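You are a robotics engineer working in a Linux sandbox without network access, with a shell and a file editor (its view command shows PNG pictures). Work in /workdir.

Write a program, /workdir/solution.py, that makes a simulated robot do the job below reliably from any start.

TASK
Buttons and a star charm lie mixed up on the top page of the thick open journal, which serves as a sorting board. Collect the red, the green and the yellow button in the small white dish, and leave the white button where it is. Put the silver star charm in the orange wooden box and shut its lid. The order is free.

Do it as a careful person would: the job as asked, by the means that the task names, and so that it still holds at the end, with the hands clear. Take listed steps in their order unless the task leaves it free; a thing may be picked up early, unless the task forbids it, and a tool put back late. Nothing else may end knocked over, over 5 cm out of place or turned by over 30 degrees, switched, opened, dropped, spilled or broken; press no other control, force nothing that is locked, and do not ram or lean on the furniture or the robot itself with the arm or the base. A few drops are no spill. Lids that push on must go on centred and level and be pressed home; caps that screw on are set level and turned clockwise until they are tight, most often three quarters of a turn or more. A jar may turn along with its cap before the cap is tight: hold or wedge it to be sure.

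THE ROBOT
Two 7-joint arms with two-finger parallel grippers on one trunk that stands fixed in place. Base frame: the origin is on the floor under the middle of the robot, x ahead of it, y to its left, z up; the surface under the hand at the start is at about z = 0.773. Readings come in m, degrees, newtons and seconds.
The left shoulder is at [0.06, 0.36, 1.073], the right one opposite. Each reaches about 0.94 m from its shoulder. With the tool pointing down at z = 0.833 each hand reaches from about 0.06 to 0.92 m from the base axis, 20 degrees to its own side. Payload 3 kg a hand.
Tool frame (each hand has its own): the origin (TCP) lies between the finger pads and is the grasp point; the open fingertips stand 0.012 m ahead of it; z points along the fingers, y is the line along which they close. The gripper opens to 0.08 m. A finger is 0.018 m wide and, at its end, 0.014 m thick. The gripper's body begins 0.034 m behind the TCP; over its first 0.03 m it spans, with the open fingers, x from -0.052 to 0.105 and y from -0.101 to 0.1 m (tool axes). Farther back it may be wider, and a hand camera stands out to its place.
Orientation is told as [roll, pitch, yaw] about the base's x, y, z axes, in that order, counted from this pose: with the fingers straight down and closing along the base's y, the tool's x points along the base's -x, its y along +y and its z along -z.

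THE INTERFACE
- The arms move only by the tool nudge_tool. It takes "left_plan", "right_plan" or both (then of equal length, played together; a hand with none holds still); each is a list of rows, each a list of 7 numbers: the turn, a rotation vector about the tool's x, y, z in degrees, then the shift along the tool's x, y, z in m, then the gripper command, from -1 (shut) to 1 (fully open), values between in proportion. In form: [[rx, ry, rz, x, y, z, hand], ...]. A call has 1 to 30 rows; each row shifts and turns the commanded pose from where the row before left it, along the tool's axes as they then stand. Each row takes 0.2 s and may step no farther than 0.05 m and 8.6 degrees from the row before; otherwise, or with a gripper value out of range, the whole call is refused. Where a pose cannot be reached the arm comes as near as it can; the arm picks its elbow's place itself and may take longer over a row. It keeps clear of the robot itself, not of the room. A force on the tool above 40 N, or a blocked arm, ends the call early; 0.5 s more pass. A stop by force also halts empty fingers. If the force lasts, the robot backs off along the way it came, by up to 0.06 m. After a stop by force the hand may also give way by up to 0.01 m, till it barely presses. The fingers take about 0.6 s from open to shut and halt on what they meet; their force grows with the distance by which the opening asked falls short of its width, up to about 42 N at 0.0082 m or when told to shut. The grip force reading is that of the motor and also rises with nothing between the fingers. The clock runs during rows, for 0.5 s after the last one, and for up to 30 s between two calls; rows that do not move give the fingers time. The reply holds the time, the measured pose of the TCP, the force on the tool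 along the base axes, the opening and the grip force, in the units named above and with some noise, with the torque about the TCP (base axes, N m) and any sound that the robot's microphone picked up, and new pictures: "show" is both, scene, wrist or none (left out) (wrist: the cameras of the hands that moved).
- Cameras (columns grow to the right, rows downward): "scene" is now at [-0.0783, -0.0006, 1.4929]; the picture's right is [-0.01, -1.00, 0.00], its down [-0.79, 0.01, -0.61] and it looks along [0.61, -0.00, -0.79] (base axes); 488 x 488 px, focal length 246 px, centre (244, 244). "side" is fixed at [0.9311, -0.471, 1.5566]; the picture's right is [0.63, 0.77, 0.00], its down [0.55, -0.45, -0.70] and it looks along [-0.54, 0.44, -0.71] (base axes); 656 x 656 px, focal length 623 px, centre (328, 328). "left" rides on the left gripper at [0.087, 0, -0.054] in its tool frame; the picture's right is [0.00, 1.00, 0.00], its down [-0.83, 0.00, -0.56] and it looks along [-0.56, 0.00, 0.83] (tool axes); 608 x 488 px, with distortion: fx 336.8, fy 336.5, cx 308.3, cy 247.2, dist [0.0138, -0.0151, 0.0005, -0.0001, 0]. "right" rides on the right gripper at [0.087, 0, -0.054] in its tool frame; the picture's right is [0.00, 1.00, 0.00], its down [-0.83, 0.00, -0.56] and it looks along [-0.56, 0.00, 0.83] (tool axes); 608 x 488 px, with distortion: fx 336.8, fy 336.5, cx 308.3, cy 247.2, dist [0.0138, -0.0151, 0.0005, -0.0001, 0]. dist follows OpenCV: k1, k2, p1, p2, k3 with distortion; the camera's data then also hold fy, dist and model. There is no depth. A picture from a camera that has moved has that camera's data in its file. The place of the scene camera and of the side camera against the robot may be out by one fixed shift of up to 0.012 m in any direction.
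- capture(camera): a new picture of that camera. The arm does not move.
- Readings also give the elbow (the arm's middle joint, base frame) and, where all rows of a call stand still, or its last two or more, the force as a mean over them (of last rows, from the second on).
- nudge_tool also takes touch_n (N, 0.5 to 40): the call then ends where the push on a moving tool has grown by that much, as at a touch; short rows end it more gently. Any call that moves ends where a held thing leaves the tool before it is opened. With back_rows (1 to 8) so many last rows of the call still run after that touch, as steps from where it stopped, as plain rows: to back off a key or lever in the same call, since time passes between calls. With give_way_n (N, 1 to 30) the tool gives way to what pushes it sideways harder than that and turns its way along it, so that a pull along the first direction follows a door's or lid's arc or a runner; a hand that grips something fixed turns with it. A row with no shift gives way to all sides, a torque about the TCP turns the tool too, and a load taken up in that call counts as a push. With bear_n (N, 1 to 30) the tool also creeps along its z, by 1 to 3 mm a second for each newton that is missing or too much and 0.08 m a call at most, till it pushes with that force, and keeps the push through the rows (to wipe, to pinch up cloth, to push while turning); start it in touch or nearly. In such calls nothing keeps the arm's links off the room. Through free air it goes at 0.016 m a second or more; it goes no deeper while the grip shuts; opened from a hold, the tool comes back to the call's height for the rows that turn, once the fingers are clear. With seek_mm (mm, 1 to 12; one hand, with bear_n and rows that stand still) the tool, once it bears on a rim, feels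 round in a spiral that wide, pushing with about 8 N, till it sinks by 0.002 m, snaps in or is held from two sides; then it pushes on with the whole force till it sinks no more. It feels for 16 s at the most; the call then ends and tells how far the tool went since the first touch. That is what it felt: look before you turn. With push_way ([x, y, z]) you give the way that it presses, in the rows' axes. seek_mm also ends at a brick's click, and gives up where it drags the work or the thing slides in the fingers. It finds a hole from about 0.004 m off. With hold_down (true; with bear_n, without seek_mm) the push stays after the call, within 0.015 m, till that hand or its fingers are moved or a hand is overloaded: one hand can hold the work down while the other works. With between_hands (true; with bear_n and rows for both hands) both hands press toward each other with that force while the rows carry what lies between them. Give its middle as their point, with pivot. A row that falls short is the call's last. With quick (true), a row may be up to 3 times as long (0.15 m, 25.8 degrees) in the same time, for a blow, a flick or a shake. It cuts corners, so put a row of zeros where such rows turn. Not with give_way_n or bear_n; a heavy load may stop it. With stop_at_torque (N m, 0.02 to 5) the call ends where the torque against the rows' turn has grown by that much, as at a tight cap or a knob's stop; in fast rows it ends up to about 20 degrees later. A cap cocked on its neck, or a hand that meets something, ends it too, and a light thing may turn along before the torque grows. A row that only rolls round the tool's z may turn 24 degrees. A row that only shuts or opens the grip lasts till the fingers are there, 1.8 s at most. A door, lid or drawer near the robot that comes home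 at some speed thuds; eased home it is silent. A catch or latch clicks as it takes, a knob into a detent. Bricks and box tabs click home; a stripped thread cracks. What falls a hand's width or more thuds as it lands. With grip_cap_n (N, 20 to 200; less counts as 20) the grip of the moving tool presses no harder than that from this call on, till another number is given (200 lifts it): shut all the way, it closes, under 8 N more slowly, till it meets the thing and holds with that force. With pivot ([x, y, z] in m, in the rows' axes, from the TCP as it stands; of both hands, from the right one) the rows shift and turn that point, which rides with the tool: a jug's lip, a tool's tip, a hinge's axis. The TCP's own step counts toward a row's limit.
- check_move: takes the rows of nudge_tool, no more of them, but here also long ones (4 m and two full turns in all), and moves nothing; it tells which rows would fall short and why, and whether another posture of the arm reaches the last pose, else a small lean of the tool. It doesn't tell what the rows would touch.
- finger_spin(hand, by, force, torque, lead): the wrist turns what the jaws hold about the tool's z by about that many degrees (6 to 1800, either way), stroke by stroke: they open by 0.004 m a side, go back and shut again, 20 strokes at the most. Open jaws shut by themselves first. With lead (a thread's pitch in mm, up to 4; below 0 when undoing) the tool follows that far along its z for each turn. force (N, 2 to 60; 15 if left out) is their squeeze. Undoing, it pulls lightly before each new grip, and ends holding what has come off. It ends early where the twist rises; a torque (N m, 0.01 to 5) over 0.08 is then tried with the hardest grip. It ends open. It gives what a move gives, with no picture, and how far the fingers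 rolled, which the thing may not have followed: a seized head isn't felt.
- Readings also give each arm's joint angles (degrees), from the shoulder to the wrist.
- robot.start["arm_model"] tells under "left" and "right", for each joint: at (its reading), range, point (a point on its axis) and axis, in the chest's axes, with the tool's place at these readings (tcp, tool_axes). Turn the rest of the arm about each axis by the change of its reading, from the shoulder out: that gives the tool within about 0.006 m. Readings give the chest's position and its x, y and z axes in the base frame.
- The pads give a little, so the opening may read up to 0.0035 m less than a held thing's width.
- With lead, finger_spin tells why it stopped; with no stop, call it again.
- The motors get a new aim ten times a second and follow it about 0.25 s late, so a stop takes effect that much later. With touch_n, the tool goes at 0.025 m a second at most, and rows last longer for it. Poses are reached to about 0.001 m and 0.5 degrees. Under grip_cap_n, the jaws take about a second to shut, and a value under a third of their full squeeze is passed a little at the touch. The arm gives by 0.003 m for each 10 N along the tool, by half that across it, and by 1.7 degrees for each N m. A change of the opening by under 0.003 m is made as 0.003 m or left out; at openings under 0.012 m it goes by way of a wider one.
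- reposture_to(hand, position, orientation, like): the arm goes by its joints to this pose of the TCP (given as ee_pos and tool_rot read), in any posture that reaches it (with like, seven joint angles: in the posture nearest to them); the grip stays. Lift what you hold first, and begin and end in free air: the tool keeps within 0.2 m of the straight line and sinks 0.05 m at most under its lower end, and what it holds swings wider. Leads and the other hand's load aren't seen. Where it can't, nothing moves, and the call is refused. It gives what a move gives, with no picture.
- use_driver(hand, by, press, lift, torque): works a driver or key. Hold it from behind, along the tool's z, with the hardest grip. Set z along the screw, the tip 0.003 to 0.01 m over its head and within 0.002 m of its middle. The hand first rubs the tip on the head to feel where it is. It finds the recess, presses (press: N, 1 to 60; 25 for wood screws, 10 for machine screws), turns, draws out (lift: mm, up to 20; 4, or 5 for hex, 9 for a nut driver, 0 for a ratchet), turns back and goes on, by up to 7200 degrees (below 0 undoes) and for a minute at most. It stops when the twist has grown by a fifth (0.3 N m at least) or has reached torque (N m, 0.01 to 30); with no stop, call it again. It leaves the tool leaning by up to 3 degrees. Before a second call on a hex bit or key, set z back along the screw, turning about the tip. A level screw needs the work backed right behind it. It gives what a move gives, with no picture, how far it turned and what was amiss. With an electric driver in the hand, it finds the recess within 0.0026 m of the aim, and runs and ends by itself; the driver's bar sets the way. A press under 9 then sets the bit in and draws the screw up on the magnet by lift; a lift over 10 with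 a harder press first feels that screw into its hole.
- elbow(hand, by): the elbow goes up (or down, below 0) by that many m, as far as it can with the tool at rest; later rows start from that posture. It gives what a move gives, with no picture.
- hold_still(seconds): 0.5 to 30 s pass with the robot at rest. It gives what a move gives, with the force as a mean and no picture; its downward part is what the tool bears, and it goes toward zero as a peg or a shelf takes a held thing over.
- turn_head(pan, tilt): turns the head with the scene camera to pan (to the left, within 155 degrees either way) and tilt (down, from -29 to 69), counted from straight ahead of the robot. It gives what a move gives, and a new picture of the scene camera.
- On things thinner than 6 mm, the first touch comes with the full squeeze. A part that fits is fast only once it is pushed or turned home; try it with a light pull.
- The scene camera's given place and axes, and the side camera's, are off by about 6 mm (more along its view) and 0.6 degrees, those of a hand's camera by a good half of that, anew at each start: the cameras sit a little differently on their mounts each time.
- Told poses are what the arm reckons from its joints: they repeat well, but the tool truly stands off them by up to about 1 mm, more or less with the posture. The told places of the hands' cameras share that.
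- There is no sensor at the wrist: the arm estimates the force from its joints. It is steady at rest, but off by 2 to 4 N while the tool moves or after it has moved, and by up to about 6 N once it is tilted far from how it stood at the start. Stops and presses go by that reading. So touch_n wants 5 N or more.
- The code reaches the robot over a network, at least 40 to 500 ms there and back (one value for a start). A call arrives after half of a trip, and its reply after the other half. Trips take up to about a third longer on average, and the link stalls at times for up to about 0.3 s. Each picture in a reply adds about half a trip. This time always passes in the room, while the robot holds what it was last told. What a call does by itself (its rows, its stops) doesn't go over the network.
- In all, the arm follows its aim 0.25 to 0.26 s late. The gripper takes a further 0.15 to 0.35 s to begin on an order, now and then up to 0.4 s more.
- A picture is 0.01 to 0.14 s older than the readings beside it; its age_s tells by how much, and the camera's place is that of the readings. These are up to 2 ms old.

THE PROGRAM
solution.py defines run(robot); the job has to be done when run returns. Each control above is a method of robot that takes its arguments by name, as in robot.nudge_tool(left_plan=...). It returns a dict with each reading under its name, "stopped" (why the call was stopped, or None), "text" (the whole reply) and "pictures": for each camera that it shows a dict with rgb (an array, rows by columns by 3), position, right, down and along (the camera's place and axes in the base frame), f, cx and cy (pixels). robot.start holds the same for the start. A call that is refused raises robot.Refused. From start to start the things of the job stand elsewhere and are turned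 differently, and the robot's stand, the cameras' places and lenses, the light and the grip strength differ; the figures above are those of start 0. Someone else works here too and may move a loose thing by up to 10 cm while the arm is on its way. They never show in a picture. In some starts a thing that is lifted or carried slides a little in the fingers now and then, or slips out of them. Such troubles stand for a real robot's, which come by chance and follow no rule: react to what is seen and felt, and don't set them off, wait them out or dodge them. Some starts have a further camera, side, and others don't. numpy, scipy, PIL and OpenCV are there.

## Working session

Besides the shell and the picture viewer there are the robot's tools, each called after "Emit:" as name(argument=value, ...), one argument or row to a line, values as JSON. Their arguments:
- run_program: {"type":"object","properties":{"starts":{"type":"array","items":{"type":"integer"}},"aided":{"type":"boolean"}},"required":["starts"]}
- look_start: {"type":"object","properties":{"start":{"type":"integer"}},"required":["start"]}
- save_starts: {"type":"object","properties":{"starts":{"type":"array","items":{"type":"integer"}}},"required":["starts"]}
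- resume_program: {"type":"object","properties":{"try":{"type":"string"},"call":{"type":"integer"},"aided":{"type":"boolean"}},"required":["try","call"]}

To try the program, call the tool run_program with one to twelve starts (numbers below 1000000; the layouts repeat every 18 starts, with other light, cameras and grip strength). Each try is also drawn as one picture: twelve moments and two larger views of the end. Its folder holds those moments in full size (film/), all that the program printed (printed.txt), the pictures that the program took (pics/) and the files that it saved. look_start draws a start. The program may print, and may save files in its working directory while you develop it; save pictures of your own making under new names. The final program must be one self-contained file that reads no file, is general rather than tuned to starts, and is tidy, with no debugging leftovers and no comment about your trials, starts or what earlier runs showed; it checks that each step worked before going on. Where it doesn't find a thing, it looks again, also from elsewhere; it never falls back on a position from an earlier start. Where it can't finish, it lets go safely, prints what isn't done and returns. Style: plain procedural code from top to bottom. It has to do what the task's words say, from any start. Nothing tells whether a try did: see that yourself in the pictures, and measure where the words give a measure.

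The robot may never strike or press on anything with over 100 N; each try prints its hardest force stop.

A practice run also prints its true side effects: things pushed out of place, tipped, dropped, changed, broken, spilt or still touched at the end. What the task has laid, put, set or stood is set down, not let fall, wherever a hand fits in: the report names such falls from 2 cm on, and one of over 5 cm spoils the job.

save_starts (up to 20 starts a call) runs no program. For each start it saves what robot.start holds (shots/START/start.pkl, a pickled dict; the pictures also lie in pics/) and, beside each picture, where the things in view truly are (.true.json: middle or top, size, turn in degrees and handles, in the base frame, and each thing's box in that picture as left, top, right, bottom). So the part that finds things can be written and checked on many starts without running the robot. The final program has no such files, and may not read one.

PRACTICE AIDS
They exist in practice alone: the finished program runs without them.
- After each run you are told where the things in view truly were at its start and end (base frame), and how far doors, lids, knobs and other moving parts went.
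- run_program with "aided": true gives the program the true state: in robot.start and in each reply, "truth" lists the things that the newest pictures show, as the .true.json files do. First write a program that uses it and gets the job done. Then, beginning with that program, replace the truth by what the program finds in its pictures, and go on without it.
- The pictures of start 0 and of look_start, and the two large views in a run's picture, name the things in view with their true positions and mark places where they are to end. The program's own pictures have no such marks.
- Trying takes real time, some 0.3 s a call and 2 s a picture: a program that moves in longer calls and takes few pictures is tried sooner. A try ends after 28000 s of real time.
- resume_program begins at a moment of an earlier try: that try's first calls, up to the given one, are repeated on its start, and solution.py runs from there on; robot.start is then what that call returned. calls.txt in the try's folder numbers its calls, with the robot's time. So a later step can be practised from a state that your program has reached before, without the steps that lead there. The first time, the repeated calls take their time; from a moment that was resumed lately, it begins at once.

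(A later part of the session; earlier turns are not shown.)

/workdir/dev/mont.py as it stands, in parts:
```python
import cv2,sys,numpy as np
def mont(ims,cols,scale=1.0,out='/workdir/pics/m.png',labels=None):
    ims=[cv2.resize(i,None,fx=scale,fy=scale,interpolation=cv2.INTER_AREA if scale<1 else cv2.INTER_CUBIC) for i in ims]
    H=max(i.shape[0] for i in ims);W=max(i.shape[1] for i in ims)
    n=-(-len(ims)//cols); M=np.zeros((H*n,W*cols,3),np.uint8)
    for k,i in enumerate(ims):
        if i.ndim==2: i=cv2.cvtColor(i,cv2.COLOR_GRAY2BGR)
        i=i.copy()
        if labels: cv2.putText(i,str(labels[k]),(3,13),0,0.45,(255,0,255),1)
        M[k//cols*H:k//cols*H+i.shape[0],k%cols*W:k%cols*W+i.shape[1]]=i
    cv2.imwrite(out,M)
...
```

Emit:
run_program(
  starts=[90000,90001,90002,90003,90004,90005,90006,90007,90008],
)

```text
start 90000: the program ran to its end; ended at 176 s after 67 calls; force stops 0; side effects: none; picture: runs/035_start90000/film.png
truly, at the start (base frame, m): star charm middle [0.67, 0.038, 0.824], turned -90.0 degrees; wooden trinket box middle [0.483, 0.262, 0.774], turned -169.0 degrees; trinket box lid middle [0.492, 0.213, 0.821], turned to 110.0 degrees (shut 0.0, open 110.0); button middle [0.667, -0.024, 0.824], turned -90.0 degrees; trinket dish middle [0.473, -0.308, 0.773], turned 82.0 degrees; button middle [0.724, -0.008, 0.824], turned -90.0 degrees; button middle [0.782, 0.008, 0.824], turned -90.0 degrees; glue cap middle [0.712, -0.41, 0.935], turned 162.0 degrees; star charm middle [0.509, 0.275, 0.765], turned -160.0 degrees; star charm middle [0.452, 0.263, 0.765], turned -120.0 degrees; kelp chipboard shape middle [0.6, -0.211, 0.775], turned -90.0 degrees; sailing boat chipboard shape middle [0.598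, -0.167, 0.775], turned -90.0 degrees; lighthouse chipboard shape middle [0.612, -0.13, 0.775], turned -90.0 degrees; starfish sticker middle [0.621, -0.292, 0.774], its own corners [[0.601, -0.266, 0.774], [0.601, -0.318, 0.774], [0.651, -0.318, 0.774], [0.651, -0.266, 0.774]], 100% lying open; seahorse chipboard shape middle [0.61, -0.101, 0.775], turned -90.0 degrees; eraser middle [0.57, 0.4, 0.766], turned -70.0 degrees
truly, at the end (base frame, m): star charm middle [0.478, 0.274, 0.765], turned -62.0 degrees; wooden trinket box middle [0.483, 0.262, 0.774], turned -169.0 degrees; trinket box lid middle [0.483, 0.262, 0.791], turned to -0.0 degrees (shut 0.0, open 110.0); button middle [0.468, -0.324, 0.766], turned -87.0 degrees; trinket dish middle [0.474, -0.309, 0.773], turned 81.0 degrees; button middle [0.464, -0.302, 0.766], turned -30.0 degrees; button middle [0.486, -0.309, 0.766], turned -66.0 degrees; eraser middle [0.57, 0.4, 0.766], turned -70.0 degrees; glue cap middle [0.712, -0.41, 0.935], turned 162.0 degrees; blank hang tag middle [0.585, 0.53, 0.761], turned -88.0 degrees; star charm middle [0.453, 0.263, 0.765], turned -120.0 degrees; bone folder middle [0.6, -0.571, 0.776], turned -78.0 degrees; kelp sticker middle [0.593, -0.354, 0.774], its own corners [[0.579, -0.325, 0.774], [0.579, -0.382, 0.774], [0.607, -0.382, 0.774], [0.607, -0.325, 0.774]], 100% lying open; star charm middle [0.509, 0.275, 0.765], turned -160.0 degrees; fair winds sticker middle [0.626, -0.354, 0.774], its own corners [[0.614, -0.325, 0.774], [0.614, -0.382, 0.774], [0.638, -0.382, 0.774], [0.638, -0.325, 0.774]], 100% lying open; glue bottle middle [0.712, -0.41, 0.858], turned 162.0 degrees
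truly, parts that move: trinket box lid turns from 0 (shut) to 110 (open) degrees: 110 at the start, -0 to 110 on the way, -0 at the end; journal cover turns from 0 (shut) to 190 (open) degrees: 190 at the start, 190 to 190 on the way, 190 at the end; first journal insert turns from 0 (shut) to 180 (open) degrees: -0 at the start, -0 to -0 on the way, 0 at the end; second journal insert turns from 0 (shut) to 175 (open) degrees: -0 at the start, -0 to -0 on the way, -0 at the end; third journal insert turns from 0 (shut) to 160 (open) degrees: -0 at the start, -0 to -0 on the way, -0 at the end
Done.

start 90001: the program ran to its end; ended at 170 s after 65 calls; force stops 0; side effects: none; picture: runs/035_start90001/film.png
truly, at the start (base frame, m): star charm middle [0.62, -0.012, 0.824], turned -90.0 degrees; wooden trinket box middle [0.294, 0.159, 0.774], turned 138.0 degrees; trinket box lid middle [0.26, 0.122, 0.821], turned to 110.0 degrees (shut 0.0, open 110.0); button middle [0.617, -0.074, 0.824], turned -90.0 degrees; trinket dish middle [0.349, -0.025, 0.773], turned -139.0 degrees; button middle [0.674, -0.058, 0.824], turned -90.0 degrees; button middle [0.732, -0.042, 0.824], turned -90.0 degrees; sailing boat chipboard shape middle [0.548, -0.217, 0.775], turned -90.0 degrees; lighthouse chipboard shape middle [0.562, -0.18, 0.775], turned -90.0 degrees; kelp chipboard shape middle [0.55, -0.261, 0.775], turned -90.0 degrees; seahorse chipboard shape middle [0.56, -0.151, 0.775], turned -90.0 degrees; journal cover middle [0.636, 0.09, 0.81], turned to 190.0 degrees (shut 0.0, open 190.0); eraser middle [0.52, 0.35, 0.766], turned -70.0 degrees; chipboard backing board middle [0.667, -0.202, 0.773], turned -90.0 degrees; jellyfish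 chipboard shape middle [0.655, -0.158, 0.775], turned -90.0 degrees; starfish sticker middle [0.571, -0.342, 0.774], its own corners [[0.551, -0.316, 0.774], [0.551, -0.368, 0.774], [0.601, -0.368, 0.774], [0.601, -0.316, 0.774]], 100% lying open
truly, at the end (base frame, m): star charm middle [0.302, 0.169, 0.765], turned -114.0 degrees; wooden trinket box middle [0.294, 0.159, 0.774], turned 137.0 degrees; trinket box lid middle [0.294, 0.159, 0.791], turned to -0.0 degrees (shut 0.0, open 110.0); button middle [0.346, -0.036, 0.766], turned -87.0 degrees; trinket dish middle [0.35, -0.025, 0.773], turned -139.0 degrees; button middle [0.351, -0.01, 0.766], turned -88.0 degrees; button middle [0.36, -0.033, 0.769], turned -83.0 degrees; glue cap middle [0.662, -0.46, 0.935], turned 162.0 degrees; kelp sticker middle [0.543, -0.404, 0.774], its own corners [[0.529, -0.375, 0.774], [0.529, -0.432, 0.774], [0.557, -0.432, 0.774], [0.557, -0.375, 0.774]], 100% lying open; blank hang tag middle [0.535, 0.48, 0.761], turned -88.0 degrees; eraser middle [0.52, 0.35, 0.766], turned -70.0 degrees; fair winds sticker middle [0.576, -0.404, 0.774], its own corners [[0.564, -0.375, 0.774], [0.563, -0.432, 0.774], [0.588, -0.432, 0.774], [0.588, -0.375, 0.774]], 100% lying open; glue bottle middle [0.662, -0.46, 0.858], turned 162.0 degrees; bone folder middle [0.55, -0.621, 0.776], turned -78.0 degrees; starfish sticker middle [0.571, -0.342, 0.774], its own corners [[0.551, -0.316, 0.774], [0.551, -0.368, 0.774], [0.601, -0.368, 0.774], [0.601, -0.316, 0.774]], 100% lying open; herring sticker middle [0.62, -0.405, 0.774], its own corners [[0.596, -0.377, 0.774], [0.596, -0.433, 0.774], [0.644, -0.433, 0.774], [0.644, -0.377, 0.774]], 100% lying open
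truly, parts that move: trinket box lid turns from 0 (shut) to 110 (open) degrees: 110 at the start, -0 to 110 on the way, -0 at the end; journal cover turns from 0 (shut) to 190 (open) degrees: 190 at the start, 190 to 190 on the way, 190 at the end; first journal insert turns from 0 (shut) to 180 (open) degrees: -0 at the start, -0 to -0 on the way, 0 at the end; second journal insert turns from 0 (shut) to 175 (open) degrees: -0 at the start, -0 to -0 on the way, -0 at the end; third journal insert turns from 0 (shut) to 160 (open) degrees: -0 at the start, -0 to -0 on the way, -0 at the end
Done.

start 90002: the program ran to its end; ended at 178 s after 69 calls; force stops 0; side effects: none; picture: runs/035_start90002/film.png
truly, at the start (base frame, m): star charm middle [0.67, -0.012, 0.824], turned -90.0 degrees; wooden trinket box middle [0.498, 0.031, 0.774], turned 101.0 degrees; trinket box lid middle [0.449, 0.021, 0.821], turned to 110.0 degrees (shut 0.0, open 110.0); button middle [0.667, -0.074, 0.824], turned -90.0 degrees; trinket dish middle [0.445, -0.223, 0.773], turned 74.0 degrees; button middle [0.724, -0.058, 0.824], turned -90.0 degrees; button middle [0.782, -0.042, 0.824], turned -90.0 degrees; sailing boat chipboard shape middle [0.598, -0.217, 0.775], turned -90.0 degrees; kelp chipboard shape middle [0.6, -0.261, 0.775], turned -90.0 degrees; lighthouse chipboard shape middle [0.612, -0.18, 0.775], turned -90.0 degrees; seahorse chipboard shape middle [0.61, -0.151, 0.775], turned -90.0 degrees; glue cap middle [0.712, -0.46, 0.935], turned 162.0 degrees; starfish sticker middle [0.621, -0.342, 0.774], its own corners [[0.601, -0.316, 0.774], [0.601, -0.368, 0.774], [0.651, -0.368, 0.774], [0.651, -0.316, 0.774]], 100%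 lying open; journal cover middle [0.686, 0.09, 0.81], turned to 190.0 degrees (shut 0.0, open 190.0); chipboard backing board middle [0.717, -0.202, 0.773], turned -90.0 degrees; jellyfish chipboard shape middle [0.705, -0.158, 0.775], turned -90.0 degrees
truly, at the end (base frame, m): star charm middle [0.506, 0.037, 0.765], turned 138.0 degrees; wooden trinket box middle [0.498, 0.031, 0.774], turned 101.0 degrees; trinket box lid middle [0.498, 0.031, 0.791], turned to -0.0 degrees (shut 0.0, open 110.0); button middle [0.435, -0.215, 0.766], turned -81.0 degrees; trinket dish middle [0.445, -0.221, 0.773], turned 75.0 degrees; button middle [0.45, -0.235, 0.766], turned -67.0 degrees; button middle [0.458, -0.211, 0.766], turned -24.0 degrees; glue cap middle [0.712, -0.46, 0.935], turned 162.0 degrees; blank hang tag middle [0.585, 0.48, 0.761], turned -88.0 degrees; kelp sticker middle [0.593, -0.404, 0.774], its own corners [[0.579, -0.375, 0.774], [0.579, -0.432, 0.774], [0.607, -0.432, 0.774], [0.607, -0.375, 0.774]], 100% lying open; eraser middle [0.57, 0.35, 0.766], turned -70.0 degrees; fair winds sticker middle [0.626, -0.404, 0.774], its own corners [[0.614, -0.375, 0.774], [0.613, -0.432, 0.774], [0.638, -0.432, 0.774], [0.638, -0.375, 0.774]], 100% lying open; bone folder middle [0.6, -0.621, 0.776], turned -78.0 degrees; starfish sticker middle [0.621, -0.342, 0.774], its own corners [[0.601, -0.316, 0.774], [0.601, -0.368, 0.774], [0.651, -0.368, 0.774], [0.651, -0.316, 0.774]], 100% lying open; glue bottle middle [0.712, -0.46, 0.858], turned 162.0 degrees; blank hang tag middle [0.665, 0.48, 0.761], turned -94.0 degrees
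truly, parts that move: trinket box lid turns from 0 (shut) to 110 (open) degrees: 110 at the start, -0 to 110 on the way, -0 at the end; journal cover turns from 0 (shut) to 190 (open) degrees: 190 at the start, 190 to 190 on the way, 190 at the end; first journal insert turns from 0 (shut) to 180 (open) degrees: -0 at the start, -0 to -0 on the way, 0 at the end; second journal insert turns from 0 (shut) to 175 (open) degrees: -0 at the start, -0 to -0 on the way, -0 at the end; third journal insert turns from 0 (shut) to 160 (open) degrees: -0 at the start, -0 to -0 on the way, -0 at the end
Done.

start 90003: the program ran to its end; ended at 167 s after 65 calls; force stops 0; side effects: none; picture: runs/035_start90003/film.png
truly, at the start (base frame, m): star charm middle [0.67, -0.012, 0.824], turned -90.0 degrees; wooden trinket box middle [0.416, 0.17, 0.774], turned 30.0 degrees; trinket box lid middle [0.391, 0.213, 0.821], turned to 110.0 degrees (shut 0.0, open 110.0); button middle [0.667, -0.074, 0.824], turned -90.0 degrees; trinket dish middle [0.454, -0.349, 0.773], turned -138.0 degrees; button middle [0.724, -0.058, 0.824], turned -90.0 degrees; button middle [0.782, -0.042, 0.824], turned -90.0 degrees; star charm middle [0.445, 0.179, 0.765], turned 79.0 degrees; journal cover middle [0.686, 0.09, 0.81], turned to 190.0 degrees (shut 0.0, open 190.0); glue cap middle [0.712, -0.46, 0.935], turned 162.0 degrees; eraser middle [0.57, 0.35, 0.766], turned -70.0 degrees; sailing boat chipboard shape middle [0.598, -0.217, 0.775], turned -90.0 degrees; kelp chipboard shape middle [0.6, -0.26, 0.775], turned -90.0 degrees; lighthouse chipboard shape middle [0.612, -0.18, 0.775], turned -90.0 degrees; seahorse chipboard shape middle [0.61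, -0.151, 0.775], turned -90.0 degrees; chipboard backing board middle [0.717, -0.202, 0.773], turned -90.0 degrees
truly, at the end (base frame, m): star charm middle [0.421, 0.161, 0.765], turned 102.0 degrees; wooden trinket box middle [0.416, 0.17, 0.774], turned 30.0 degrees; trinket box lid middle [0.416, 0.17, 0.791], turned to -0.0 degrees (shut 0.0, open 110.0); button middle [0.443, -0.341, 0.766], turned -86.0 degrees; trinket dish middle [0.454, -0.349, 0.773], turned -138.0 degrees; button middle [0.459, -0.364, 0.766], turned -68.0 degrees; button middle [0.468, -0.348, 0.768], turned -45.0 degrees; glue cap middle [0.712, -0.46, 0.935], turned 162.0 degrees; blank hang tag middle [0.585, 0.48, 0.761], turned -88.0 degrees; kelp sticker middle [0.593, -0.404, 0.774], its own corners [[0.579, -0.375, 0.774], [0.579, -0.432, 0.774], [0.607, -0.432, 0.774], [0.607, -0.375, 0.774]], 100% lying open; eraser middle [0.57, 0.35, 0.766], turned -70.0 degrees; fair winds sticker middle [0.626, -0.404, 0.774], its own corners [[0.614, -0.375, 0.774], [0.614, -0.432, 0.774], [0.638, -0.432, 0.774], [0.638, -0.375, 0.774]], 100% lying open; bone folder middle [0.6, -0.62, 0.776], turned -78.0 degrees; starfish sticker middle [0.621, -0.342, 0.774], its own corners [[0.601, -0.316, 0.774], [0.601, -0.368, 0.774], [0.651, -0.368, 0.774], [0.651, -0.316, 0.774]], 100% lying open; glue bottle middle [0.712, -0.46, 0.858], turned 162.0 degrees; blank hang tag middle [0.665, 0.48, 0.761], turned -94.0 degrees
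truly, parts that move: trinket box lid turns from 0 (shut) to 110 (open) degrees: 110 at the start, -0 to 110 on the way, -0 at the end; journal cover turns from 0 (shut) to 190 (open) degrees: 190 at the start, 190 to 190 on the way, 190 at the end; first journal insert turns from 0 (shut) to 180 (open) degrees: -0 at the start, -0 to -0 on the way, 0 at the end; second journal insert turns from 0 (shut) to 175 (open) degrees: -0 at the start, -0 to -0 on the way, -0 at the end; third journal insert turns from 0 (shut) to 160 (open) degrees: -0 at the start, -0 to -0 on the way, -0 at the end
Done.

start 90004: the program ran to its end; ended at 191 s after 74 calls; force stops 0; side effects: none; picture: runs/035_start90004/film.png
truly, at the start (base frame, m): star charm middle [0.72, -0.012, 0.824], turned -90.0 degrees; wooden trinket box middle [0.471, 0.144, 0.774], turned -167.0 degrees; trinket box lid middle [0.482, 0.095, 0.821], turned to 110.0 degrees (shut 0.0, open 110.0); button middle [0.717, -0.074, 0.824], turned -90.0 degrees; trinket dish middle [0.467, -0.061, 0.773], turned -174.0 degrees; button middle [0.774, -0.058, 0.824], turned -90.0 degrees; button middle [0.832, -0.042, 0.824], turned -90.0 degrees; eraser middle [0.62, 0.35, 0.766], turned -70.0 degrees; journal cover middle [0.736, 0.09, 0.81], turned to 190.0 degrees (shut 0.0, open 190.0); button middle [0.797, 0.01, 0.824], turned -90.0 degrees; sailing boat chipboard shape middle [0.648, -0.217, 0.775], turned -90.0 degrees; blank hang tag middle [0.635, 0.48, 0.761], turned -88.0 degrees; kelp chipboard shape middle [0.65, -0.26, 0.775], turned -90.0 degrees; first journal insert middle [0.764, -0.023, 0.817], turned to -0.0 degrees (shut 0.0, open 180.0); lighthouse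 chipboard shape middle [0.662, -0.18, 0.775], turned -90.0 degrees; seahorse chipboard shape middle [0.66, -0.151, 0.775], turned -90.0 degrees
truly, at the end (base frame, m): star charm middle [0.466, 0.154, 0.765], turned -131.0 degrees; wooden trinket box middle [0.471, 0.144, 0.774], turned -167.0 degrees; trinket box lid middle [0.471, 0.144, 0.791], turned to -0.0 degrees (shut 0.0, open 110.0); button middle [0.46, -0.077, 0.766], turned -85.0 degrees; trinket dish middle [0.467, -0.061, 0.773], turned -174.0 degrees; button middle [0.455, -0.055, 0.766], turned -30.0 degrees; button middle [0.473, -0.062, 0.768], turned -126.0 degrees; blank hang tag middle [0.635, 0.48, 0.761], turned -88.0 degrees; kelp sticker middle [0.643, -0.404, 0.774], its own corners [[0.629, -0.375, 0.774], [0.629, -0.432, 0.774], [0.657, -0.432, 0.774], [0.657, -0.375, 0.774]], 100% lying open; eraser middle [0.62, 0.35, 0.766], turned -70.0 degrees; glue cap middle [0.762, -0.46, 0.935], turned 162.0 degrees; fair winds sticker middle [0.676, -0.404, 0.774], its own corners [[0.664, -0.375, 0.774], [0.664, -0.432, 0.774], [0.688, -0.432, 0.774], [0.688, -0.375, 0.774]], 100% lying open; bone folder middle [0.65, -0.62, 0.776], turned -78.0 degrees; starfish sticker middle [0.671, -0.342, 0.774], its own corners [[0.651, -0.316, 0.774], [0.651, -0.368, 0.774], [0.701, -0.368, 0.774], [0.701, -0.316, 0.774]], 100% lying open
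truly, parts that move: trinket box lid turns from 0 (shut) to 110 (open) degrees: 110 at the start, -0 to 110 on the way, -0 at the end; journal cover turns from 0 (shut) to 190 (open) degrees: 190 at the start, 190 to 190 on the way, 190 at the end; first journal insert turns from 0 (shut) to 180 (open) degrees: -0 at the start, -0 to -0 on the way, -0 at the end; second journal insert turns from 0 (shut) to 175 (open) degrees: -0 at the start, -0 to -0 on the way, -0 at the end; third journal insert turns from 0 (shut) to 160 (open) degrees: -0 at the start, -0 to -0 on the way, -0 at the end
Done.

start 90005: the program ran to its end; ended at 168 s after 64 calls; force stops 0; side effects: none; picture: runs/035_start90005/film.png
truly, at the start (base frame, m): star charm middle [0.72, -0.012, 0.824], turned -90.0 degrees; wooden trinket box middle [0.478, 0.148, 0.774], turned -15.0 degrees; trinket box lid middle [0.491, 0.196, 0.821], turned to 110.0 degrees (shut 0.0, open 110.0); button middle [0.717, -0.074, 0.824], turned -90.0 degrees; trinket dish middle [0.399, -0.16, 0.773], turned 72.0 degrees; button middle [0.774, -0.058, 0.824], turned -90.0 degrees; button middle [0.832, -0.042, 0.824], turned -90.0 degrees; star charm middle [0.449, 0.148, 0.765], turned -6.0 degrees; star charm middle [0.505, 0.133, 0.765], turned 34.0 degrees; sailing boat chipboard shape middle [0.648, -0.217, 0.775], turned -90.0 degrees; kelp chipboard shape middle [0.65, -0.261, 0.775], turned -90.0 degrees; lighthouse chipboard shape middle [0.662, -0.18, 0.775], turned -90.0 degrees; seahorse chipboard shape middle [0.66, -0.151, 0.775], turned -90.0 degrees; starfish sticker middle [0.671, -0.342, 0.774], its own corners [[0.651, -0.316, 0.774], [0.651, -0.368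, 0.774], [0.701, -0.368, 0.774], [0.701, -0.317, 0.774]], 100% lying open; eraser middle [0.62, 0.35, 0.766], turned -70.0 degrees; kelp sticker middle [0.643, -0.404, 0.774], its own corners [[0.629, -0.375, 0.774], [0.629, -0.432, 0.774], [0.657, -0.432, 0.774], [0.657, -0.375, 0.774]], 100% lying open
truly, at the end (base frame, m): star charm middle [0.475, 0.139, 0.765], turned 57.0 degrees; wooden trinket box middle [0.478, 0.148, 0.774], turned -15.0 degrees; trinket box lid middle [0.478, 0.148, 0.791], turned to -0.0 degrees (shut 0.0, open 110.0); button middle [0.392, -0.172, 0.766], turned -94.0 degrees; trinket dish middle [0.399, -0.16, 0.773], turned 72.0 degrees; button middle [0.392, -0.15, 0.768], turned -39.0 degrees; button middle [0.411, -0.159, 0.769], turned -78.0 degrees; blank hang tag middle [0.635, 0.48, 0.761], turned -88.0 degrees; kelp sticker middle [0.643, -0.404, 0.774], its own corners [[0.629, -0.375, 0.774], [0.629, -0.432, 0.774], [0.657, -0.432, 0.774], [0.657, -0.375, 0.774]], 100% lying open; glue cap middle [0.762, -0.46, 0.935], turned 162.0 degrees; eraser middle [0.62, 0.35, 0.766], turned -70.0 degrees; fair winds sticker middle [0.676, -0.404, 0.774], its own corners [[0.664, -0.375, 0.774], [0.663, -0.432, 0.774], [0.688, -0.432, 0.774], [0.688, -0.375, 0.774]], 100% lying open; bone folder middle [0.65, -0.621, 0.776], turned -78.0 degrees; starfish sticker middle [0.671, -0.342, 0.774], its own corners [[0.651, -0.316, 0.774], [0.651, -0.368, 0.774], [0.701, -0.368, 0.774], [0.701, -0.317, 0.774]], 100% lying open
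truly, parts that move: trinket box lid turns from 0 (shut) to 110 (open) degrees: 110 at the start, -0 to 110 on the way, -0 at the end; first journal insert turns from 0 (shut) to 180 (open) degrees: -0 at the start, -0 to -0 on the way, -0 at the end; second journal insert turns from 0 (shut) to 175 (open) degrees: -0 at the start, -0 to -0 on the way, -0 at the end; third journal insert turns from 0 (shut) to 160 (open) degrees: -0 at the start, -0 to -0 on the way, -0 at the end; journal cover turns from 0 (shut) to 190 (open) degrees: 190 at the start, 190 to 190 on the way, 190 at the end
Done.

start 90006: the program ran to its end; ended at 205 s after 80 calls; force stops 0; side effects: none; picture: runs/035_start90006/film.png
truly, at the start (base frame, m): star charm middle [0.67, -0.062, 0.824], turned -90.0 degrees; wooden trinket box middle [0.422, 0.264, 0.774], turned -178.0 degrees; trinket box lid middle [0.424, 0.214, 0.821], turned to 110.0 degrees (shut 0.0, open 110.0); button middle [0.667, -0.124, 0.824], turned -90.0 degrees; trinket dish middle [0.39, -0.039, 0.773], turned 108.0 degrees; button middle [0.724, -0.108, 0.824], turned -90.0 degrees; button middle [0.782, -0.092, 0.824], turned -90.0 degrees; first journal insert middle [0.714, -0.073, 0.817], turned to -0.0 degrees (shut 0.0, open 180.0); button middle [0.747, -0.04, 0.824], turned -90.0 degrees; second journal insert middle [0.716, -0.074, 0.806], turned to -0.0 degrees (shut 0.0, open 175.0); third journal insert middle [0.718, -0.076, 0.794], turned to -0.0 degrees (shut 0.0, open 160.0); journal middle [0.71, -0.077, 0.78], turned -90.0 degrees; journal cover middle [0.686, 0.04, 0.81], turned to 190.0 degrees (shut 0.0, open 190.0); star charm middle [0.45, 0.273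, 0.765], turned -169.0 degrees; seahorse chipboard shape middle [0.61, -0.201, 0.775], turned -90.0 degrees; jellyfish chipboard shape middle [0.705, -0.208, 0.775], turned -90.0 degrees
truly, at the end (base frame, m): star charm middle [0.421, 0.274, 0.765], turned -142.0 degrees; wooden trinket box middle [0.422, 0.264, 0.774], turned -178.0 degrees; trinket box lid middle [0.422, 0.264, 0.791], turned to -0.0 degrees (shut 0.0, open 110.0); trinket dish middle [0.39, -0.041, 0.773], turned 107.0 degrees; button middle [0.381, -0.032, 0.766], turned -30.0 degrees; button middle [0.404, -0.044, 0.766], turned -59.0 degrees; glue cap middle [0.712, -0.51, 0.935], turned 162.0 degrees; star charm middle [0.392, 0.27, 0.765], turned -129.0 degrees; kelp sticker middle [0.593, -0.454, 0.774], its own corners [[0.579, -0.425, 0.774], [0.579, -0.482, 0.774], [0.607, -0.482, 0.774], [0.607, -0.425, 0.774]], 100% lying open; star charm middle [0.45, 0.273, 0.765], turned -169.0 degrees; blank hang tag middle [0.585, 0.43, 0.761], turned -88.0 degrees; fair winds sticker middle [0.626, -0.454, 0.774], its own corners [[0.613, -0.425, 0.774], [0.613, -0.482, 0.774], [0.638, -0.482, 0.774], [0.638, -0.425, 0.774]], 100% lying open; starfish sticker middle [0.621, -0.392, 0.774], its own corners [[0.601, -0.366, 0.774], [0.601, -0.418, 0.774], [0.651, -0.418, 0.774], [0.651, -0.366, 0.774]], 100% lying open; eraser middle [0.57, 0.3, 0.766], turned -70.0 degrees; kelp chipboard shape middle [0.6, -0.311, 0.775], turned -90.0 degrees; glue bottle middle [0.712, -0.51, 0.858], turned 162.0 degrees
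truly, parts that move: trinket box lid turns from 0 (shut) to 110 (open) degrees: 110 at the start, -0 to 110 on the way, -0 at the end; first journal insert turns from 0 (shut) to 180 (open) degrees: -0 at the start, -0 to 2.3 on the way, 0 at the end; second journal insert turns from 0 (shut) to 175 (open) degrees: -0 at the start, -0 to -0 on the way, -0 at the end; third journal insert turns from 0 (shut) to 160 (open) degrees: -0 at the start, -0 to -0 on the way, -0 at the end; journal cover turns from 0 (shut) to 190 (open) degrees: 190 at the start, 190 to 190 on the way, 190 at the end
Done.

start 90007: the program ran to its end; ended at 165 s after 65 calls; force stops 0; side effects: none; picture: runs/035_start90007/film.png
truly, at the start (base frame, m): star charm middle [0.67, -0.012, 0.824], turned -90.0 degrees; wooden trinket box middle [0.344, 0.13, 0.774], turned -40.0 degrees; trinket box lid middle [0.376, 0.168, 0.821], turned to 110.0 degrees (shut 0.0, open 110.0); button middle [0.667, -0.074, 0.824], turned -90.0 degrees; trinket dish middle [0.358, -0.259, 0.773], turned 29.0 degrees; button middle [0.724, -0.058, 0.824], turned -90.0 degrees; button middle [0.782, -0.042, 0.824], turned -90.0 degrees; journal cover middle [0.686, 0.09, 0.81], turned to 190.0 degrees (shut 0.0, open 190.0); eraser middle [0.57, 0.35, 0.766], turned -70.0 degrees; sailing boat chipboard shape middle [0.598, -0.217, 0.775], turned -90.0 degrees; kelp chipboard shape middle [0.6, -0.261, 0.775], turned -90.0 degrees; lighthouse chipboard shape middle [0.612, -0.18, 0.775], turned -90.0 degrees; seahorse chipboard shape middle [0.61, -0.151, 0.775], turned -90.0 degrees; glue cap middle [0.712, -0.46, 0.935], turned 162.0 degrees; star charm middle [0.318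, 0.142, 0.765], turned -31.0 degrees; button middle [0.747, 0.01, 0.824], turned -90.0 degrees
truly, at the end (base frame, m): star charm middle [0.34, 0.122, 0.765], turned -4.0 degrees; wooden trinket box middle [0.344, 0.13, 0.774], turned -40.0 degrees; trinket box lid middle [0.344, 0.13, 0.791], turned to -0.0 degrees (shut 0.0, open 110.0); button middle [0.35, -0.274, 0.766], turned -91.0 degrees; trinket dish middle [0.358, -0.261, 0.773], turned 28.0 degrees; button middle [0.35, -0.252, 0.766], turned -49.0 degrees; button middle [0.372, -0.263, 0.766], turned -58.0 degrees; glue cap middle [0.712, -0.46, 0.935], turned 162.0 degrees; blank hang tag middle [0.585, 0.48, 0.761], turned -88.0 degrees; kelp sticker middle [0.593, -0.404, 0.774], its own corners [[0.579, -0.375, 0.774], [0.579, -0.432, 0.774], [0.607, -0.432, 0.774], [0.607, -0.375, 0.774]], 100% lying open; eraser middle [0.57, 0.35, 0.766], turned -70.0 degrees; fair winds sticker middle [0.626, -0.404, 0.774], its own corners [[0.614, -0.375, 0.774], [0.613, -0.432, 0.774], [0.638, -0.432, 0.774], [0.638, -0.375, 0.774]], 100% lying open; bone folder middle [0.6, -0.621, 0.776], turned -78.0 degrees; starfish sticker middle [0.621, -0.342, 0.774], its own corners [[0.601, -0.316, 0.774], [0.601, -0.368, 0.774], [0.651, -0.368, 0.774], [0.651, -0.316, 0.774]], 100% lying open; glue bottle middle [0.712, -0.46, 0.858], turned 162.0 degrees; blank hang tag middle [0.665, 0.48, 0.761], turned -94.0 degrees
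truly, parts that move: trinket box lid turns from 0 (shut) to 110 (open) degrees: 110 at the start, -0 to 110 on the way, -0 at the end; journal cover turns from 0 (shut) to 190 (open) degrees: 190 at the start, 190 to 190 on the way, 190 at the end; first journal insert turns from 0 (shut) to 180 (open) degrees: -0 at the start, -0 to -0 on the way, 0 at the end; second journal insert turns from 0 (shut) to 175 (open) degrees: -0 at the start, -0 to -0 on the way, -0 at the end; third journal insert turns from 0 (shut) to 160 (open) degrees: -0 at the start, -0 to -0 on the way, -0 at the end
Done.

start 90008: the program ran to its end; ended at 171 s after 66 calls; force stops 0; side effects: none; picture: runs/035_start90008/film.png
truly, at the start (base frame, m): star charm middle [0.62, -0.012, 0.824], turned -90.0 degrees; wooden trinket box middle [0.37, 0.118, 0.774], turned 20.0 degrees; trinket box lid middle [0.353, 0.165, 0.821], turned to 110.0 degrees (shut 0.0, open 110.0); button middle [0.617, -0.074, 0.824], turned -90.0 degrees; trinket dish middle [0.367, -0.142, 0.773], turned -119.0 degrees; button middle [0.674, -0.058, 0.824], turned -90.0 degrees; button middle [0.732, -0.042, 0.824], turned -90.0 degrees; sailing boat chipboard shape middle [0.548, -0.217, 0.775], turned -90.0 degrees; kelp chipboard shape middle [0.55, -0.26, 0.775], turned -90.0 degrees; lighthouse chipboard shape middle [0.562, -0.18, 0.775], turned -90.0 degrees; seahorse chipboard shape middle [0.56, -0.151, 0.775], turned -90.0 degrees; starfish sticker middle [0.571, -0.342, 0.774], its own corners [[0.551, -0.316, 0.774], [0.551, -0.368, 0.774], [0.601, -0.368, 0.774], [0.601, -0.316, 0.774]], 100% lying open; star charm middle [0.4, 0.121, 0.765], turned 69.0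 degrees; eraser middle [0.52, 0.35, 0.766], turned -70.0 degrees; kelp sticker middle [0.543, -0.404, 0.774], its own corners [[0.529, -0.375, 0.774], [0.529, -0.432, 0.774], [0.557, -0.432, 0.774], [0.557, -0.375, 0.774]], 100% lying open; chipboard backing board middle [0.667, -0.202, 0.773], turned -90.0 degrees
truly, at the end (base frame, m): star charm middle [0.376, 0.109, 0.765], turned 56.0 degrees; wooden trinket box middle [0.37, 0.118, 0.774], turned 20.0 degrees; trinket box lid middle [0.37, 0.118, 0.791], turned to -0.0 degrees (shut 0.0, open 110.0); button middle [0.362, -0.156, 0.766], turned -88.0 degrees; trinket dish middle [0.368, -0.142, 0.773], turned -118.0 degrees; button middle [0.381, -0.143, 0.766], turned -159.0 degrees; button middle [0.359, -0.13, 0.766], turned -112.0 degrees; glue cap middle [0.662, -0.46, 0.935], turned 162.0 degrees; blank hang tag middle [0.535, 0.48, 0.761], turned -88.0 degrees; kelp sticker middle [0.543, -0.404, 0.774], its own corners [[0.529, -0.375, 0.774], [0.529, -0.432, 0.774], [0.557, -0.432, 0.774], [0.557, -0.375, 0.774]], 100% lying open; eraser middle [0.52, 0.35, 0.766], turned -70.0 degrees; fair winds sticker middle [0.576, -0.404, 0.774], its own corners [[0.564, -0.375, 0.774], [0.564, -0.432, 0.774], [0.588, -0.432, 0.774], [0.588, -0.375, 0.774]], 100% lying open; glue bottle middle [0.662, -0.46, 0.858], turned 162.0 degrees; bone folder middle [0.55, -0.62, 0.776], turned -78.0 degrees; starfish sticker middle [0.571, -0.342, 0.774], its own corners [[0.551, -0.316, 0.774], [0.551, -0.368, 0.774], [0.601, -0.368, 0.774], [0.601, -0.316, 0.774]], 100% lying open; blank hang tag middle [0.615, 0.48, 0.761], turned -94.0 degrees
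truly, parts that move: trinket box lid turns from 0 (shut) to 110 (open) degrees: 110 at the start, -0 to 110 on the way, -0 at the end; journal cover turns from 0 (shut) to 190 (open) degrees: 190 at the start, 190 to 190 on the way, 190 at the end; first journal insert turns from 0 (shut) to 180 (open) degrees: -0 at the start, -0 to -0 on the way, 0 at the end; second journal insert turns from 0 (shut) to 175 (open) degrees: -0 at the start, -0 to -0 on the way, -0 at the end; third journal insert turns from 0 (shut) to 160 (open) degrees: -0 at the start, -0 to -0 on the way, -0 at the end
Done.
```

```bash
cd /workdir; md5sum solution.py; ls runs/035_start90006; ls runs/035_start90006/pics | tail -8; grep -n -i 'stop\|thud\|left the tool' runs/035_start90006/calls.txt | cut -c1-200; head -3 runs/035_start90006/calls.txt | cut -c1-250
```

```text
951f7bacf9c53b8d451e6d41b7e56b78  solution.py
calls.txt
film
film.png
pics
printed.txt
solution.py
093_right.json
093_right.png
096_right.json
096_right.png
100_right.json
100_right.png
103_right.json
103_right.png
1 2.0 s nudge_tool
2 4.7 s nudge_tool
3 8.7 s nudge_tool
```

View /workdir/runs/035_start90006/film.png

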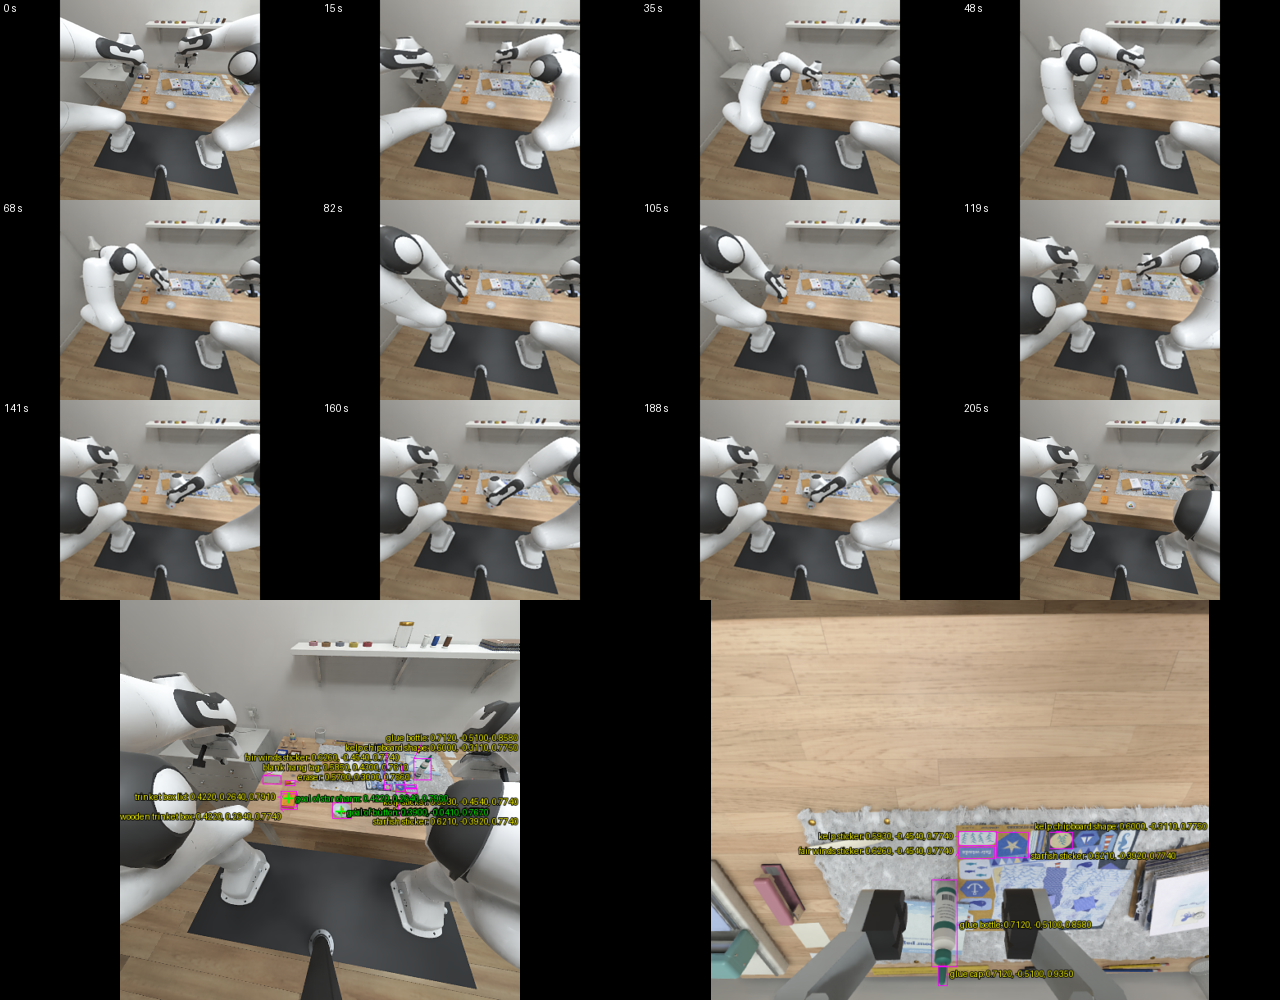

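```bash
cd /workdir; cat > dev/pm.py <<'E'
# python3 pm.py RUN cols scale [first last] : montage of a final-build run's own pictures
import sys,glob,cv2,numpy as np
run,cols,sc=sys.argv[1],int(sys.argv[2]),float(sys.argv[3])
fs=sorted(f for f in glob.glob(f'/workdir/runs/{run}/pics/*.png') if 'scene' not in f and 'side' not in f)
if len(sys.argv)>4: fs=fs[int(sys.argv[4]):int(sys.argv[5]) if len(sys.argv)>5 else None]
ims=[]
for f in fs:
    i=cv2.resize(cv2.imread(f),None,fx=sc,fy=sc,interpolation=cv2.INTER_AREA); cv2.putText(i,f.split('/')[-1][:-4],(3,14),0,.5,(0,0,255),1); ims.append(i)
ims+=[ims[0]*0]*(-len(ims)%cols)
cv2.imwrite('/workdir/pics/m.png',np.vstack([np.hstack(ims[k:k+cols]) for k in range(0,len(ims),cols)])); print(len(fs))
E
ls runs/035_start90006/pics/*.png | wc -l; python3 dev/pm.py 035_start90006 3 0.7 -6
```

```text
43
6
```

View /workdir/pics/m.png

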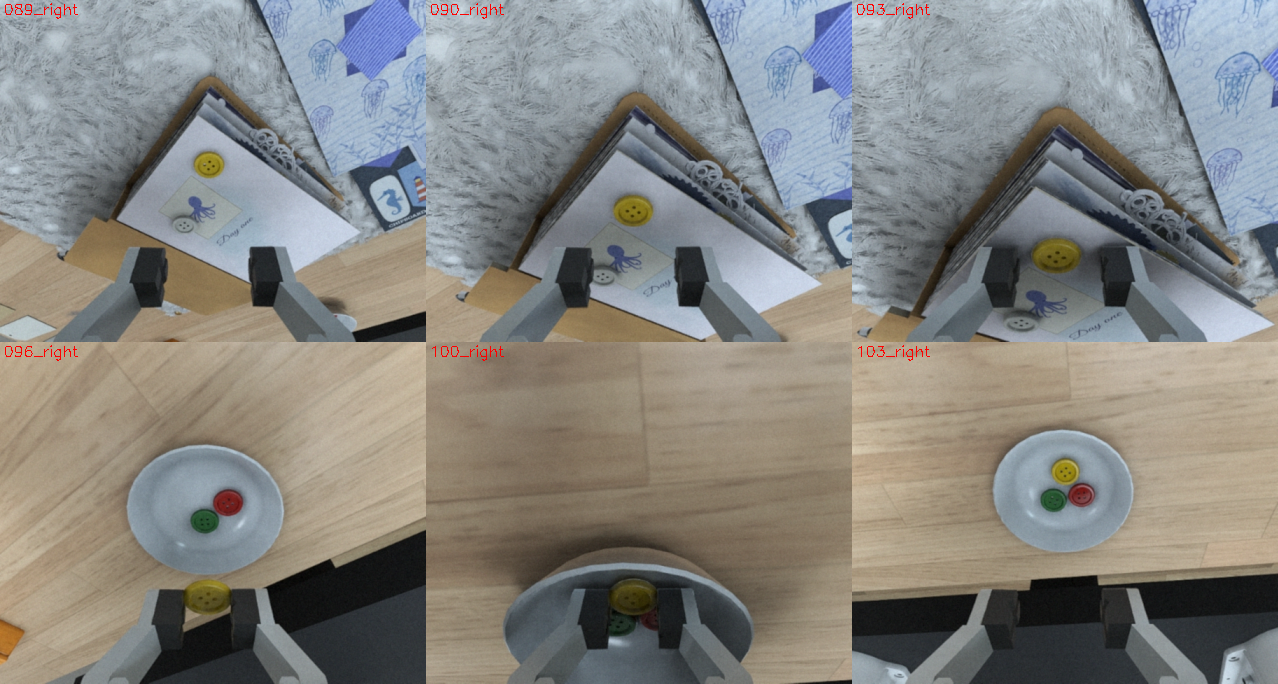

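```bash
cd /workdir; python3 dev/pm.py 035_start90006 5 0.42 4 24; python3 dev/pm.py 035_start90004 5 0.42 4 24 >/dev/null; cp pics/m.png pics/m2.png; python3 dev/pm.py 035_start90006 5 0.42 4 24
```

```text
20
20
```

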